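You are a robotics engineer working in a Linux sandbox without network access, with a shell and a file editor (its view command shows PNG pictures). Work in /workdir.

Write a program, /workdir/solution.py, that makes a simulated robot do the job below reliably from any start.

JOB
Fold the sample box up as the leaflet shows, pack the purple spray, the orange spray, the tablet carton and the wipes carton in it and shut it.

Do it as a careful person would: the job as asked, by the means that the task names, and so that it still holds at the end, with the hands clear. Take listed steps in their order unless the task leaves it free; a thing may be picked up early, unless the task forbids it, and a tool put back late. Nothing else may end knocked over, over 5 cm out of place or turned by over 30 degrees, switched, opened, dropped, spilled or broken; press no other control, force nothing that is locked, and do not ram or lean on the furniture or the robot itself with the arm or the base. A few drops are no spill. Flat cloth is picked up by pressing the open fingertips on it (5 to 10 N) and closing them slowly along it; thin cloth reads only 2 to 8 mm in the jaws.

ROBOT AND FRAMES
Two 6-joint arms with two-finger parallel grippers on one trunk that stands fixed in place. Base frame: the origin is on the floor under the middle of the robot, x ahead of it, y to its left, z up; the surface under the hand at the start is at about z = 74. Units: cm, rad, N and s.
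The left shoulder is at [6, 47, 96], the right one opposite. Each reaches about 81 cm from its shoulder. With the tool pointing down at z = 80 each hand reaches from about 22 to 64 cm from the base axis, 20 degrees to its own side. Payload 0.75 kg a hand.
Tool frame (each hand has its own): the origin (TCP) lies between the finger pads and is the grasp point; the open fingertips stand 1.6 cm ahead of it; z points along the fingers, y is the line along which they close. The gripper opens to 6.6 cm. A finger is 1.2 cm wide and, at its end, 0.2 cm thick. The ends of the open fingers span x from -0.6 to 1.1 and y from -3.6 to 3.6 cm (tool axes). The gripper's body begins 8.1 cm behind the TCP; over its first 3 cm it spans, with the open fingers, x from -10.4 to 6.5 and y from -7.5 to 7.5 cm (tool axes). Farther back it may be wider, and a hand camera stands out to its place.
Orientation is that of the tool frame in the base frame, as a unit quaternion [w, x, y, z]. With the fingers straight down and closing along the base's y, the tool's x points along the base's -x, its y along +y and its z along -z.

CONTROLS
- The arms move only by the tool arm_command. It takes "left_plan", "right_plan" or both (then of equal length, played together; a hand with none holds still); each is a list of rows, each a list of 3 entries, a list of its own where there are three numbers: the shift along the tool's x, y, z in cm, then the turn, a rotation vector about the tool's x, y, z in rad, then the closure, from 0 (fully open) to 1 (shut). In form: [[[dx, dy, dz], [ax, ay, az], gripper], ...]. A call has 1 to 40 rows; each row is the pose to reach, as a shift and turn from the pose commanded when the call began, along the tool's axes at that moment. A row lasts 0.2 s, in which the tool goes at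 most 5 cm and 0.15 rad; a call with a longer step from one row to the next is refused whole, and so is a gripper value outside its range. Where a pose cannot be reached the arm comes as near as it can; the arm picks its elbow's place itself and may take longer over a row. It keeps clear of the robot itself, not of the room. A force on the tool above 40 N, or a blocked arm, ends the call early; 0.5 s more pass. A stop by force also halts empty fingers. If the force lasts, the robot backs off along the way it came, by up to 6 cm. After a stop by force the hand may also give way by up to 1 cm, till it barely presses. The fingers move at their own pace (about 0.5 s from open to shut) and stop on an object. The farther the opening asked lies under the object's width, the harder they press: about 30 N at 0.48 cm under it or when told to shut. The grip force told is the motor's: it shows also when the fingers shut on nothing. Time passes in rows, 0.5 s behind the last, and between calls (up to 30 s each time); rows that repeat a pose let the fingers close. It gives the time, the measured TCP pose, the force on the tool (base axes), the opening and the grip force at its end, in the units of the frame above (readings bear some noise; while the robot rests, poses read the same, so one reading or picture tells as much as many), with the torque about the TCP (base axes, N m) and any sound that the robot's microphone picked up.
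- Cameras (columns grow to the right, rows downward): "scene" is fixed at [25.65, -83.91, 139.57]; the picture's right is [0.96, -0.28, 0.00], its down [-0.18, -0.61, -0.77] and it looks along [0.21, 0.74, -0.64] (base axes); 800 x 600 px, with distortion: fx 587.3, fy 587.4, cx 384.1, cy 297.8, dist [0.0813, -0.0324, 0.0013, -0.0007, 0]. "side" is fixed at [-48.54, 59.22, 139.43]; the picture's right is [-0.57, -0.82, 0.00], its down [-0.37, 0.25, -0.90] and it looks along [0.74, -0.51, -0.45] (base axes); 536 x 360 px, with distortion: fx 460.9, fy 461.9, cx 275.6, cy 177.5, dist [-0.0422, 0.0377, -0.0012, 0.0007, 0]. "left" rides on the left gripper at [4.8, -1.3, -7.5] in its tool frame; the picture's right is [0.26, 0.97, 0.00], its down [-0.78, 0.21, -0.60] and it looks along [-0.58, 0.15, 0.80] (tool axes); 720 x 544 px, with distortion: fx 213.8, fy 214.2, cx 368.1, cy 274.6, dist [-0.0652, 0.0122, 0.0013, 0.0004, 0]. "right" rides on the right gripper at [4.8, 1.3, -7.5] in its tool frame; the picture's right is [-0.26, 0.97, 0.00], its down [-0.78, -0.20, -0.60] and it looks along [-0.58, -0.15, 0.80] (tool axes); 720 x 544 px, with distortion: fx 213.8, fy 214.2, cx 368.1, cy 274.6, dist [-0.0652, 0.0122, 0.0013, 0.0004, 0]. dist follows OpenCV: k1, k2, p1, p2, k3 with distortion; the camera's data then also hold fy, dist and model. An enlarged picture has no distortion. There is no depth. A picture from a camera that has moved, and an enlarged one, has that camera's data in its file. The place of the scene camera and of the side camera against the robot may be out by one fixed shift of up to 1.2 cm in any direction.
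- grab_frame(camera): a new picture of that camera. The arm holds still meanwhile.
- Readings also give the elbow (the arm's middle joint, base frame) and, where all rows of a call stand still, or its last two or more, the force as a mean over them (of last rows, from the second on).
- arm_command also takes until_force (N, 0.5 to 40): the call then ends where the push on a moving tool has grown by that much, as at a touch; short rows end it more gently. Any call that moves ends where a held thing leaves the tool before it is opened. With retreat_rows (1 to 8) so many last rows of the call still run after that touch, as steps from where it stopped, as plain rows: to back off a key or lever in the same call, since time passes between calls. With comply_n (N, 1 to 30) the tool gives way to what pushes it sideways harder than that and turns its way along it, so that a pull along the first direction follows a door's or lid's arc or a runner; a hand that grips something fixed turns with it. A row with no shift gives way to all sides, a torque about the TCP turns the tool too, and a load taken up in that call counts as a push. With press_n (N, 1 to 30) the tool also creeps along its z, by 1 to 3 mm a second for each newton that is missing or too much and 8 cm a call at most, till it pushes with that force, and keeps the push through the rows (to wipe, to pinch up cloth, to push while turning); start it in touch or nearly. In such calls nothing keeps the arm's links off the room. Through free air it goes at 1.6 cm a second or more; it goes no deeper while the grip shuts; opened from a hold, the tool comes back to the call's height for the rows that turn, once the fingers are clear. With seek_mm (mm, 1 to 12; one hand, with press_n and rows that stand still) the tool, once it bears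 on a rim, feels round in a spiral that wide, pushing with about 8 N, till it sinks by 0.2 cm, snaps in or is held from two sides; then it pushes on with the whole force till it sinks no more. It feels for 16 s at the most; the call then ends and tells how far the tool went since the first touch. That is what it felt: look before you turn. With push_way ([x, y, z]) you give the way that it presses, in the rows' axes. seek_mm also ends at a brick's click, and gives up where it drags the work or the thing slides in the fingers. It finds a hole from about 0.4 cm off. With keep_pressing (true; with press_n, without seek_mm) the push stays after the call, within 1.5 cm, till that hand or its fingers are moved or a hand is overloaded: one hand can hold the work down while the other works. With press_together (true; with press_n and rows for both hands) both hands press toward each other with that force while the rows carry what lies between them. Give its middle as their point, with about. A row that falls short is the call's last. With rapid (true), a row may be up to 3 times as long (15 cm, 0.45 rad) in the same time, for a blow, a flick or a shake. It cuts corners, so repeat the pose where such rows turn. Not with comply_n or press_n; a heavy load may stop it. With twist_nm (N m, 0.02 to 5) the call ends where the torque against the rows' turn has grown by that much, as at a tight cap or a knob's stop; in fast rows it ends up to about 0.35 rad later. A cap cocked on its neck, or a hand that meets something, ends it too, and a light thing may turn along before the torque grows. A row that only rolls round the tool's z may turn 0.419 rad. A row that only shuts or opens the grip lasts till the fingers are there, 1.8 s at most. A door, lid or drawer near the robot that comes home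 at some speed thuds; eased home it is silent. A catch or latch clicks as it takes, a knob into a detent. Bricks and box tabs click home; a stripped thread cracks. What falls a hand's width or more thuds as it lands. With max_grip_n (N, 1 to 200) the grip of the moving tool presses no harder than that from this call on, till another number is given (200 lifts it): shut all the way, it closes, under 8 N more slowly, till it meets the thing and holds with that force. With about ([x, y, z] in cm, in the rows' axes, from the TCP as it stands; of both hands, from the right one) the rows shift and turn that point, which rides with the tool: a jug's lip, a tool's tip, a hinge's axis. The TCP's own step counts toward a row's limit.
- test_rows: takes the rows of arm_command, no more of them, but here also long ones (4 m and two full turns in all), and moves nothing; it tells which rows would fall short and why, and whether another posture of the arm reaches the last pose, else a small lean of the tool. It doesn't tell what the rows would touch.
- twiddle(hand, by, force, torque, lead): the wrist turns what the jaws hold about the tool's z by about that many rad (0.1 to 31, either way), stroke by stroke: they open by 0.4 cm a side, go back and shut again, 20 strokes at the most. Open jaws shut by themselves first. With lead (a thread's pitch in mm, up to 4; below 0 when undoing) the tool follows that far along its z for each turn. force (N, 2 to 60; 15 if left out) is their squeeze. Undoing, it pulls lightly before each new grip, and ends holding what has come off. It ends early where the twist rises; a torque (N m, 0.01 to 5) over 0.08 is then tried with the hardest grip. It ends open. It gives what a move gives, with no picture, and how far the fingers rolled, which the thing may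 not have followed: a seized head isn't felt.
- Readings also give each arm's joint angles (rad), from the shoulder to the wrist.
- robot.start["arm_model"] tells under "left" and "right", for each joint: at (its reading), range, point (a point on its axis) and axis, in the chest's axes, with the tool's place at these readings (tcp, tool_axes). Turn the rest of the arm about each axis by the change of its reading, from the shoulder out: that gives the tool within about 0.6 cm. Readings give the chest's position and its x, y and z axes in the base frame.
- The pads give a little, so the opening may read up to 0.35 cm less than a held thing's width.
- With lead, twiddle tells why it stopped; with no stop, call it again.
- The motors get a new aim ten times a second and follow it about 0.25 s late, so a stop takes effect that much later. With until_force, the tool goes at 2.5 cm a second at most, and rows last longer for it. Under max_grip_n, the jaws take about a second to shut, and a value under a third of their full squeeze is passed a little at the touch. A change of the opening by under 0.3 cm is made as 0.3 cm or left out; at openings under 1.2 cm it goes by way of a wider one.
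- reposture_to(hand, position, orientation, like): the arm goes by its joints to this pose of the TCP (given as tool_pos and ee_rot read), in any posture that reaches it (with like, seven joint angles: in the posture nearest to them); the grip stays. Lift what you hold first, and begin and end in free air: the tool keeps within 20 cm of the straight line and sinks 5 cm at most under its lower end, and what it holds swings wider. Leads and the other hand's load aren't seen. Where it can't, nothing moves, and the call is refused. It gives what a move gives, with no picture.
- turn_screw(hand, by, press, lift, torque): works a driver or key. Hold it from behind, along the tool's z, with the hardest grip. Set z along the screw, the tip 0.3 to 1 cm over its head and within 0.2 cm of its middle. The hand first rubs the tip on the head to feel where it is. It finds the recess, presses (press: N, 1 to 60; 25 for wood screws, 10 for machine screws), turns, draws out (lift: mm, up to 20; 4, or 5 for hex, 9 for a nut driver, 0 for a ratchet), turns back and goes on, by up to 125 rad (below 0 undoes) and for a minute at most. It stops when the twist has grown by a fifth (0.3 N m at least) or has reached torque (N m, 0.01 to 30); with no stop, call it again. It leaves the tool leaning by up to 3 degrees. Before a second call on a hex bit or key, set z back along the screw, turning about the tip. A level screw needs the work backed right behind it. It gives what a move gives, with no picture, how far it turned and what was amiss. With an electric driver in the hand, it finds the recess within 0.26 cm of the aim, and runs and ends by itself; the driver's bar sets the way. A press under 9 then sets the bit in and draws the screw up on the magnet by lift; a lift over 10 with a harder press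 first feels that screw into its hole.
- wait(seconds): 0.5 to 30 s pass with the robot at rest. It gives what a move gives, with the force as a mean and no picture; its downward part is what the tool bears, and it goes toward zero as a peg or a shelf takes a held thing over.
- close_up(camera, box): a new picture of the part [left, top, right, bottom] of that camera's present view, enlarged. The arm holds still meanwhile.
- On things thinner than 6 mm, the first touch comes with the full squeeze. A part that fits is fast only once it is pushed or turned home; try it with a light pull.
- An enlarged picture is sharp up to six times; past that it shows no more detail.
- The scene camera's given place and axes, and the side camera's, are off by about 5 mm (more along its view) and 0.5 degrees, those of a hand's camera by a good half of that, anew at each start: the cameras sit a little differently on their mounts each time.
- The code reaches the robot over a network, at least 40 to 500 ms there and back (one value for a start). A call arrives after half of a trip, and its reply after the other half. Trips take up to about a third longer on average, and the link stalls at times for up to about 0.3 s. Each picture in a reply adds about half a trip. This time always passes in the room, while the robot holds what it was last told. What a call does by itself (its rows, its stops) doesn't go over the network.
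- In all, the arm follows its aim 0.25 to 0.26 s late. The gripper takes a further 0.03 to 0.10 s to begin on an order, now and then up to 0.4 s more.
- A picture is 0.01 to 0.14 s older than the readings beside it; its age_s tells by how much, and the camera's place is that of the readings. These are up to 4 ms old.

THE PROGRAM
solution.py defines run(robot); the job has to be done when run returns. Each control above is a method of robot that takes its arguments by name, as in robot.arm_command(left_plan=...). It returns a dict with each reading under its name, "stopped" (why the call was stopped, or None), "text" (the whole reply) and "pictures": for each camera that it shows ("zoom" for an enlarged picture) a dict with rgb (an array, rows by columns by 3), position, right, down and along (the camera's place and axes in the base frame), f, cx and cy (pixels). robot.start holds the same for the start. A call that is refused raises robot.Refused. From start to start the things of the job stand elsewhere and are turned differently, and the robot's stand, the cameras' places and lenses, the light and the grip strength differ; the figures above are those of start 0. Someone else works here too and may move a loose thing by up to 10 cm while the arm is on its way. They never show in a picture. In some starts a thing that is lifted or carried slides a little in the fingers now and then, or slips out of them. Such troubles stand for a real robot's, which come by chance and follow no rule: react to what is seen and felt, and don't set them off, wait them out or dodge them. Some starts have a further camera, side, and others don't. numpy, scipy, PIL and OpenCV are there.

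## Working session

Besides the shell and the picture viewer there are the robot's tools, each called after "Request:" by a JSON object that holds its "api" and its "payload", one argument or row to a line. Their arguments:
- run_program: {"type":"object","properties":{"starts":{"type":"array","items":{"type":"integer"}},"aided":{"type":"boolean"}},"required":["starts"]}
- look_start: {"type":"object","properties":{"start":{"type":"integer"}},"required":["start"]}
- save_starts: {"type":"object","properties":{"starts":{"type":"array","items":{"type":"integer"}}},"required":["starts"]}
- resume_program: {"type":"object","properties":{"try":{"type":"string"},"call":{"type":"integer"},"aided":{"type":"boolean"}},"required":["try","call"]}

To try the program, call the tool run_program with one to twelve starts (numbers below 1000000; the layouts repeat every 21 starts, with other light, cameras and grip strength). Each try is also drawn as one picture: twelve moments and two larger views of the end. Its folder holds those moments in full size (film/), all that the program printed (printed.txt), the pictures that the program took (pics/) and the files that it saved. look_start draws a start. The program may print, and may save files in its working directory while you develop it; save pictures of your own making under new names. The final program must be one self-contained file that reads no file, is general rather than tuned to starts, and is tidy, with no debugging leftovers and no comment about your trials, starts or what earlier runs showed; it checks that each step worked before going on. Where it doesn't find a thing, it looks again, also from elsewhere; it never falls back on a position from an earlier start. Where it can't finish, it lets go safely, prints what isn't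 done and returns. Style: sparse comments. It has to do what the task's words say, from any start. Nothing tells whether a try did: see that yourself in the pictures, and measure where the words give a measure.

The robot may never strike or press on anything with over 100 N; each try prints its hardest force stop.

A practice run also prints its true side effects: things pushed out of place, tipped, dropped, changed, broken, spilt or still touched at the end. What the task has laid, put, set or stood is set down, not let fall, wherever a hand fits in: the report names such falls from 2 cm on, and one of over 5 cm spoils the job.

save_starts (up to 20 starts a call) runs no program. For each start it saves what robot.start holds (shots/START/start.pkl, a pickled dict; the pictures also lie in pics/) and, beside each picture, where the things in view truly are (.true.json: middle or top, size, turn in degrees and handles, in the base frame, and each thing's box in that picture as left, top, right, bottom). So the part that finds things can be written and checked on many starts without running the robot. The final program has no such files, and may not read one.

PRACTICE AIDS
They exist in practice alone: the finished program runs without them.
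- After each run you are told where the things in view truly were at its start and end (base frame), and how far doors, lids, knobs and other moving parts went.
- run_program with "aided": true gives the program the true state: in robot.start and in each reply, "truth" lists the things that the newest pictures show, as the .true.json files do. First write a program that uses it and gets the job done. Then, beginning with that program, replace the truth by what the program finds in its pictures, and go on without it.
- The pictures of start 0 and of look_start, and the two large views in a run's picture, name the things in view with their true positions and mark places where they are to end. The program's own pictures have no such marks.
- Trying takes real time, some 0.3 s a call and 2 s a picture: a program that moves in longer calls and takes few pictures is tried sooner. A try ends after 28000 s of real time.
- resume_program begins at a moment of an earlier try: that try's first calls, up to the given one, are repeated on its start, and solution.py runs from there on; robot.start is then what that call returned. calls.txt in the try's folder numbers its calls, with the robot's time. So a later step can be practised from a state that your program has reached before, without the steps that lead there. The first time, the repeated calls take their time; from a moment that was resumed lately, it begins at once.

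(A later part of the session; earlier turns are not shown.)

```bash
cd /workdir && ls && wc -l src/*.py && cat b.sh mocks.sh
```

```text
b.sh
build.sh
exp
lg.py
lib.sh
mkres.py
mock.py
mocks.sh
peak.sh
pics
runs
shots
solution.py
src
start0
tmp
tools_montage.py
    60 src/a_math.py
   218 src/b_arm.py
   165 src/c_box.py
   194 src/d_view.py
   119 src/e_goods.py
   239 src/f_plan.py
   272 src/g_moves.py
   277 src/h_eyes.py
   134 src/i_work.py
   281 src/j_fold.py
   211 src/k_pack.py
    25 src/l_job.py
  2195 total
#!/bin/bash
cd /workdir; cat src/[a-z]_*.py exp/hybrid.py "$@" > solution.py
#!/bin/bash
cd /workdir; echo "$@" | tr ' ' '\n' | OMP_NUM_THREADS=1 OPENBLAS_NUM_THREADS=1 xargs -P 2 -I{} sh -c 'echo "{}: $(python3 mock.py {} 2>&1 | tail -3 | cut -c1-150 | tr "\n" " ") drags $(grep -c " drag " /tmp/mk/{}/log.txt) puts $(grep -c " put " /tmp/mk/{}/log.txt) !! $(grep -c "!!" /tmp/mk/{}/log.txt)"'
```

```bash
cd /workdir && cat src/a_math.py src/b_arm.py src/c_box.py
```

```text
import copy
import functools
import itertools
from collections import namedtuple

import cv2
import numpy as np
from scipy.optimize import least_squares
from scipy.spatial import ConvexHull, cKDTree
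from scipy.spatial.transform import Rotation

HANDS = ('left', 'right')
TABLE = 74.0
OPEN = 6.6
EX, EY, UP = np.eye(3)


class Trouble(Exception):
    """A step cannot be done as planned."""


class Stopped(Trouble):
    """A move did not run to its end."""


def unit(v):
    v = np.asarray(v, float)
    return v / np.linalg.norm(v)


def turn(vector):
    return cv2.Rodrigues(np.asarray(vector, float))[0]


def about(axis, degrees):
    return turn(np.asarray(axis, float) * np.radians(degrees))


def rotvec(R):
    return Rotation.from_matrix(R).as_rotvec()


def frame(z, y):
    z = unit(z)
    y = unit(y - z * (y @ z))
    return np.column_stack([np.cross(y, z), y, z])


def sind(a):
    return np.sin(np.radians(a))


def cosd(a):
    return np.cos(np.radians(a))


def wrap(degrees, period=360):
    return (degrees + period / 2) % period - period / 2


# ---------------------------------------------------------------- arms

Pose = namedtuple('Pose', 'p R w push', defaults=(OPEN, (0, 0, 0)))
PRESSED = 7.5
TIP_Z, TIP_X, TIP_HALF, TIP_THICK, FACE_LEAN = 1.6, 0.25, 0.58, 0.2, 0.1


def tip_pose(point, R, w, side=0, push=(0, 0, 0)):
    """Pose that puts the lowest corner of a fingertip (side -1 or 1; 0: between them) at point."""
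    x = TIP_X - TIP_HALF * np.clip(R[2, 0] / 0.05, -1, 1)
    return Pose(point - R @ [x, side * (w / 2 + TIP_THICK), TIP_Z], R, w, push)


def blend(a, b, f):
    return Pose(a.p + (b.p - a.p) * f, a.R @ turn(rotvec(a.R.T @ b.R) * f), a.w + (b.w - a.w) * f,
                np.add(a.push, np.subtract(b.push, a.push) * f))


def angle_between(a, b):
    return np.arccos(np.clip((np.vdot(a.R, b.R) - 1) / 2, -1, 1))


def between(start, way, step, swing):
    """The poses of way with as many put between that no step is longer than step and swing."""
    rows = []
    for goal in way:
        n = max(np.linalg.norm(goal.p - start.p) / step, angle_between(start, goal) / swing,
                np.linalg.norm(np.subtract(goal.push, start.push)) / 5, abs(goal.w - start.w) / 1.5, 1)
        n = int(np.ceil(n - 1e-6))
        rows += [blend(start, goal, (i + 1) / n) for i in range(n)]
        start = goal
    return rows


class Arm:
    """Kinematics of one arm, its calibration, and what its soft joints have to be told."""
    UPPER, CRANK, FORE, HAND = np.hypot(30, 6), np.arctan2(6, 30), 30.0, 20.0
    LOW = np.array([-3.054, -1.815, 0.035, -3.054, -1.832, -3.054])
    HIGH = np.array([3.054, 1.221, 3.106, 3.054, 2.199, 3.054])
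    PLAY = np.array([3.5, 22, 10.5, 3.8, 6.3, 5.0]) / 1000
    STIFF = np.array([200, 200, 420, 100, 150, 20])
    FELT = np.array([0.3, 2.8, 2.1])

    def __init__(self, hand):
        self.hand = hand
        self.side = 1 if hand == 'left' else -1
        self.base = np.array([6.0, 47.0 * self.side, 96.0])
        self.sign = np.array([-self.side, 1, 1, -self.side, 1, -self.side])
        self.calibrate(np.zeros(12))
        self.q = self.goal = self.want = self.told = None
        self.trail = []
        self.lag = np.zeros(6)

    def calibrate(self, errors):
        """errors: joint offsets (rad), shift (cm) and tilt (rad) of the arm's foot."""
        self.offsets, self.shift, self.tilt = errors[:6], errors[6:9], turn(errors[9:12])

    def chain(self, q):
        a = q * self.sign
        R1 = turn(UP * a[0])
        elbow = self.base + R1 @ [np.sin(a[1] + self.CRANK), 0, np.cos(a[1] + self.CRANK)] * self.UPPER
        R3 = R1 @ turn(EY * (a[1] + a[2]))
        wrist = elbow + R3[:, 2] * self.FORE
        R4 = R3 @ turn(UP * a[3])
        R = R4 @ turn(EY * a[4]) @ turn(UP * a[5])
        axes = np.array([UP, R1[:, 1], R1[:, 1], R3[:, 2], R4[:, 1], R[:, 2]]) * self.sign[:, None]
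        return wrist + R[:, 2] * self.HAND, R, axes, np.array([self.base, self.base, elbow, wrist, wrist, wrist])

    def place(self, q):
        """Where the tool truly is at these joint readings."""
        p, R = self.chain(q + self.offsets)[:2]
        return self.base + self.shift + self.tilt @ (p - self.base), self.tilt @ R

    def solve(self, p, R):
        """Joint readings that truly put the tool there (nan out of reach); takes stacks of poses."""
        R = self.tilt.T @ R
        x, y, z = np.moveaxis((p - self.shift - self.base) @ self.tilt - R[..., 2] * self.HAND, -1, 0)
        c = (x * x + y * y + z * z - self.UPPER ** 2 - self.FORE ** 2) / (2 * self.UPPER * self.FORE)
        bend, waist = np.arccos(np.where(np.abs(c) <= 1, c, np.nan)), np.arctan2(y, x)
        rise = np.arctan2(np.hypot(x, y), z) - np.arctan2(self.FORE * np.sin(bend), self.UPPER + self.FORE * c)
        cw, sw, cf, sf = np.cos(waist), np.sin(waist), np.cos(rise + bend), np.sin(rise + bend)
        forearm = np.stack([cw * cf, sw * cf, -sf, -sw, cw, 0 * cw, cw * sf, sw * sf, cf], -1)
        M = forearm.reshape(x.shape + (3, 3)) @ R
        q = [waist, rise - self.CRANK, bend + self.CRANK, np.arctan2(M[..., 1, 2], M[..., 0, 2]),
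             np.arccos(np.clip(M[..., 2, 2], -1, 1)), np.arctan2(M[..., 2, 1], -M[..., 2, 0])]
        return np.stack(q, -1) * self.sign - self.offsets

    def slack(self, q):
        """How far (rad) the joints are from their stops and from a straight wrist."""
        room = np.minimum(np.minimum(q - self.LOW, self.HIGH - q).min(-1), q[..., 4] - 0.3)
        return np.nan_to_num(room, nan=-1.0)

    def sag(self, q):
        _, R, axes, _ = self.chain(q)
        hand = axes @ np.cross(UP, R[:, 2])
        upper, fore = np.sin(q[1] + self.CRANK), np.sin(q[1] + q[2])
        return np.array([0, 21 * upper + 12.5 * fore, 5.5 * fore, 8 * hand[3], 5 * hand[4], 0]) / 1000

    def reading(self, q, ways, push):
        """The force that would be read, friction and all, while the joints move those ways; takes stacks."""
        waist, shoulder, elbow = np.moveaxis(100 * self.FELT * (self.sign * ways)[..., :3], -1, 0)
        heading, a, b = q[..., 0] * self.sign[0], q[..., 1] + self.CRANK, q[..., 1] + q[..., 2]
        r, z = self.UPPER * np.sin(a) + self.FORE * np.sin(b), self.UPPER * np.cos(a) + self.FORE * np.cos(b)
        size = self.FORE * self.UPPER * np.sin(a - b)
        out, round_ = (elbow * r - shoulder * self.FORE * np.sin(b)) / size, waist / r
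        force = [out * np.cos(heading) - round_ * np.sin(heading), out * np.sin(heading) + round_ * np.cos(heading),
                 (elbow * z - shoulder * self.FORE * np.cos(b)) / size]
        return np.linalg.norm(np.stack(force, -1) + push, axis=-1)

    def at_ease(self, q):
        """Whether the arm is far from its stops, and bent enough that its friction won't stop it; takes stacks."""
        return (self.slack(q) > 0.18) & (self.reading(q, np.array([1, 1, -1, 0, 0, 0]), 0) < 35)

    def aim(self, pose):
        """The pose to command next, allowing for sag, friction and the push that is wanted."""
        q = self.solve(pose.p, pose.R)
        if self.slack(q) < 0:
            raise Trouble(f'the {self.hand} arm cannot reach {np.round(pose.p)}')
        p, R, axes, points = self.chain(q)
        give = np.cross(axes, p + R[:, 2] * TIP_Z - points) @ pose.push / 100 / self.STIFF
        sag, play = self.sag(q), self.PLAY.copy()
        play[1] = 0.009 + 0.6 * max(sag[1], 0.012)
        moving = np.abs(q - self.goal) > 0.001
        if np.linalg.norm(pose.push) > PRESSED:
            # friction fades in a joint that stands still against something
            self.lag = np.clip((q - self.goal) / 0.002, -1, 1)
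            moving[:] = True
        else:
            self.lag[moving] = np.sign(q - self.goal)[moving]
        self.goal[moving] = q[moving]
        self.want = pose
        return Pose(*self.chain(self.goal + give - sag + play * self.lag)[:2], pose.w)


class Body:
    """Both arms and the calls that move them."""

    def __init__(self, robot):
        self.robot = robot
        self.arm = {h: Arm(h) for h in HANDS}
        self.clicks, self.load = 0, {}
        self.read(robot.start)

    def read(self, reply):
        self.reply = reply
        self.clicks += sum(line.count('click') for line in reply['text'].splitlines() if line.startswith('heard'))
        for h, arm in self.arm.items():
            arm.q = np.delete(reply[h + '_joint angles'], 2)

    def opening(self, hand):
        return self.reply[hand + '_opening']

    def squeeze(self, hand):
        return self.reply[hand + '_finger_force']

    def pose(self, hand):
        return Pose(*self.arm[hand].place(self.arm[hand].q), self.opening(hand))

    def rezero(self, hand):
        """Command an absolute pose at the arm's present place, since rows count from the last command."""
        arm = self.arm[hand]
        q = np.clip(arm.q - arm.sag(arm.q), arm.LOW + 0.005, arm.HIGH - 0.005)
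        p, R = arm.chain(q)[:2]
        try:
            self.read(self.robot.reposture_to(
                hand=hand, position=p.tolist(), like=np.insert(q, 2, 0).tolist(),
                orientation=np.roll(Rotation.from_matrix(R).as_quat(), 1).tolist()))
        except self.robot.Refused:
            pass
        w = arm.want.w if arm.want else self.opening(hand)
        arm.told, arm.goal, arm.want = Pose(p, R, w), arm.q.copy(), self.pose(hand)._replace(w=w)
        arm.lag = np.clip((q + arm.sag(q) - arm.q) / arm.PLAY, -1, 1)

    def move(self, ways, step=2.0, swing=0.08, **options):
        """Take each hand through its list of poses; one with a load stays shut."""
        ways = {h: [pose._replace(w=0.0) for pose in way] if h in self.load else way for h, way in ways.items()}
        for h in ways:
            if self.arm[h].told is None:
                self.rezero(h)
        rows = {h: between(self.arm[h].want, way + way[-1:] * int(np.linalg.norm(way[-1].push) > PRESSED), step, swing)
                for h, way in ways.items()}
        count = max(map(len, rows.values()))
        try:
            aims = [{h: self.arm[h].told for h in ways}]
            for i in range(count):
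                last, aim = aims[-1], {h: self.arm[h].aim(rows[h][min(i, len(rows[h]) - 1)]) for h in ways}
                n = max(int(max(np.linalg.norm(aim[h].p - last[h].p) / 4.9, angle_between(aim[h], last[h]) / 0.147))
                        for h in ways) + 1
                aims += [{h: blend(last[h], aim[h], (k + 1) / n) for h in ways} for k in range(n)]
            for h in ways:
                self.arm[h].trail += rows[h]
            while len(aims) > 1:
                n = next((i for i, aim in enumerate(aims[1:41]) if max(angle_between(aim[h], aims[0][h]) for h in ways) > 2.6), 40)
                self.send({h: [aim[h] for aim in aims[1:n + 1]] for h in ways}, options)
                aims = aims[n:]
        except Trouble:
            for h in ways:
                self.arm[h].told = None
            raise

    def send(self, aims, options):
        plans = {}
        for h, rows in aims.items():
            told = self.arm[h].told
            plans[h + '_plan'] = [[((a.p - told.p) @ told.R).tolist(), rotvec(told.R.T @ a.R).tolist(),
                                   float(np.clip(1 - a.w / OPEN, 0, 1))] for a in rows]
        try:
            verdict = self.robot.test_rows(**plans)
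            if any('fall short' in key for key in verdict):
                raise Stopped('a move would fall short: ' + verdict['text'])
            self.read(self.robot.arm_command(**plans, **options))
        except self.robot.Refused as why:
            raise Stopped(f'a move was refused: {why}')
        if self.reply['stopped']:
            raise Stopped(f"{self.reply['stopped'].split(' (the readings')[0].split(';')[0]}, of {len(next(iter(aims.values())))} rows")
        for h, rows in aims.items():
            self.arm[h].told = rows[-1]

# ---------------------------------------------------------------- the box and the hand as shapes

CARD = 0.3
Panel = namedtuple('Panel', 'parent hinge out outline')


def box_panels():
    """The blank, laid flat: +y is the front, -y the lid; '+' names the side at +x."""
    def whole(half):
        return half + [(-x, y) for x, y in half[::-1]]

    spec = {
        'floor': (None, (0, 0), (0, 0), whole([(9.65, -8.15), (9.65, 8.15)])),
        'front': ('floor', (0, 8.15), (0, 1), whole([(9.7, 8.15), (9.7, 12.95)])),
        'rim': ('front', (0, 12.95), (0, 1), whole([(9.35, 12.95), (9.3, 13.64)])),
        'inner': ('rim', (0, 13.64), (0, 1), whole([(9.3, 13.64), (9.0, 18.2), (6.9, 18.2), (6.8, 18.48),
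                                                    (3.8, 18.48), (3.67, 18.2)])),
        'back': ('floor', (0, -8.15), (0, -1), whole([(9.7, -8.15), (9.7, -12.98)])),
        'lid': ('back', (0, -12.98), (0, -1), whole([(9.18, -12.98), (9.18, -28.3)])),
        'flap': ('lid', (0, -28.3), (0, -1), whole([(8.65, -28.3), (7.5, -32.25)])),
    }
    paired = {
        'side': ('floor', (9.65, 0), (1, 0), [(9.65, -7.83), (14.42, -7.83), (14.42, 7.83), (9.65, 7.83)]),
        'fore ear': ('side', (12, 7.83), (0, 1), [(9.9, 7.83), (14.2, 7.83), (14.2, 11.7), (13.2, 13.72), (9.9, 13.72)]),
        'rear ear': ('side', (12, -7.83), (0, -1),
                     [(9.9, -7.83), (14.2, -7.83), (14.2, -11.45), (13.2, -13.4), (9.9, -13.4)]),
        'wing': ('lid', (9.18, -22), (1, 0), [(9.18, -13.0), (11.5, -15.3), (13.1, -18), (13.1, -26.1), (9.18, -27.6)]),
    }
    for name, (parent, hinge, out, outline) in paired.items():
        for mark, m in (('+', (1, 1)), ('-', (-1, 1))):
            spec[name + mark] = (parent + mark * (parent == 'side'), np.multiply(hinge, m), np.multiply(out, m),
                                 np.multiply(outline, m))
    panels = {}
    for name, (parent, hinge, out, outline) in spec.items():
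        outline = np.array(outline, float)
        if cv2.contourArea(outline.astype('f4'), True) < 0:
            outline = outline[::-1]
        panels[name] = Panel(parent, np.array([*hinge, CARD / 2]), np.array([*out, 0.0]),
                             np.column_stack([outline, np.full(len(outline), CARD / 2)]))
    return panels


def panel_points(panel):
    corners = panel.outline
    points = [np.linspace(a, b, int(np.linalg.norm(b - a) / 0.5) + 1, endpoint=False)
              for a, b in zip(corners, np.roll(corners, -1, 0))]
    low, high = corners.min(0), corners.max(0)
    inside = [(x, y, CARD / 2) for x in np.arange(low[0] + 1, high[0], 1.2) for y in np.arange(low[1] + 1, high[1], 1.2)
              if cv2.pointPolygonTest(corners[:, :2].astype('f4'), (x, y), False) > 0]
    return np.vstack(points + [np.reshape(inside, (-1, 3))])


PANELS = box_panels()
PANEL_POINTS = {name: panel_points(panel) for name, panel in PANELS.items()}
CREASES = [name for name in PANELS if name != 'floor']


@functools.lru_cache(256)
def panel_frames(angles):
    """For each panel (R, t) from the flat blank into the box's frame."""
    frames = {'floor': (np.eye(3), np.zeros(3))}
    for name, angle in zip(CREASES, angles):
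        panel = PANELS[name]
        R, t = frames[panel.parent]
        fold = about(np.cross(panel.out, UP), angle)
        frames[name] = (R @ fold, R @ (panel.hinge - fold @ panel.hinge) + t)
    return frames


class Box:
    """Where the box stands and how far each crease is folded (degrees)."""

    def __init__(self, x, y, yaw, angles=None):
        self.x, self.y, self.yaw = x, y, yaw
        self.angles = dict(angles or dict.fromkeys(CREASES, 0.0))

    @property
    def origin(self):
        return np.array([self.x, self.y, TABLE])

    @property
    def R(self):
        return about(UP, self.yaw)

    def world(self, points):
        return np.asarray(points) @ self.R.T + self.origin

    def local(self, points):
        return (np.asarray(points) - self.origin) @ self.R

    def poses(self, poses):
        R = self.R
        return [Pose(R @ a.p + self.origin, R @ a.R, a.w, R @ a.push) for a in poses]

    def local_pose(self, pose):
        return Pose(self.local(pose.p), self.R.T @ pose.R, pose.w, np.dot(pose.push, self.R))

    def folded(self, change):
        return Box(self.x, self.y, self.yaw, {**self.angles, **change})

    def stepped(self, step):
        """The box moved by step: x, y, yaw and then the folds."""
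        angles = {name: self.angles[name] + more for name, more in zip(CREASES, step[3:])}
        return Box(self.x + step[0], self.y + step[1], self.yaw + step[2], {**self.angles, **angles})

    def frames(self):
        return panel_frames(tuple(self.angles[name] for name in CREASES))

    def at(self, name, flat):
        R, t = self.frames[name]
        return np.asarray(flat) @ R.T + t

    def points(self, names=PANELS):
        return np.vstack([self.at(name, PANEL_POINTS[name]) for name in names])

    def top(self):
        return self.points()[:, 2].max()


def block(xs, ys, zs):
    return np.array(list(itertools.product(xs, ys, zs)), float)


FINGER = np.vstack([block((TIP_X - TIP_HALF, TIP_X + TIP_HALF), (0, TIP_THICK), (TIP_Z,)),
                    block((-2.6, 2.4), (0.55, 2.45), (-3.8,)), block((-2.95, 2.85), (0.7, 2.7), (-5.3,)),
                    block((-2.0, 2.0), (0.9, 2.8), (-7.8,))])
HOUSING = [block((-1.9, 1.9), (-7.6, 7.6), (-7.7, -10.3)), block((-3.4, 3.4), (-7.6, 7.6), (-9.8, -10.3)),
           block((1.8, 6.5), (-2.7, 2.7), (-7.3, -9.9)), block((-4.2, 3.2), (-3.6, 3.6), (-9.0, -23.0)),
           np.vstack([block((-10.2,), (-2.4, 2.4), (-9.8,)), block((-11.4,), (-2.4, 2.4), (-12.2,)),
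                      block((-7.4, -4.0), (-2.4, 2.4), (-14.2,)), block((-4.0,), (-2.4, 2.4), (-11.5,))])]
FINGER_FACES = ConvexHull(FINGER).equations
HOUSING_FACES = [ConvexHull(part).equations for part in HOUSING]
HOUSING_POINTS = np.vstack(HOUSING)
HOUSING_CLOUD = np.unique([(a + b) / 2 for part in HOUSING for a in part for b in part], axis=0)


def finger_corners(w):
    one = FINGER + [0, w / 2, 0]
    return np.vstack([one, one * [1, -1, 1]])


def finger_gap(pose, points):
    """About how far the nearest of the points is from the fingers (below 0: inside)."""
    local = (points - pose.p) @ pose.R
    local[:, 1] = np.abs(local[:, 1]) - pose.w / 2
    return (local @ FINGER_FACES[:, :3].T + FINGER_FACES[:, 3]).max(1).min(initial=99)


def housing_gap(pose, points):
    local = (points - pose.p) @ pose.R
    local = local[(local[:, 2] < -2) & (np.abs(local[:, :2]) < 16).all(1)]
    return min((local @ faces[:, :3].T + faces[:, 3]).max(1).min(initial=99) for faces in HOUSING_FACES)


def hands_gap(a, b):
    """About how far two hands are from each other."""
    gaps = []
    for one, other in ((a, b), (b, a)):
        points = np.vstack([finger_corners(one.w), HOUSING_CLOUD]) @ one.R.T + one.p
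        gaps += [housing_gap(other, points), finger_gap(other, points)]
    return min(gaps)
```

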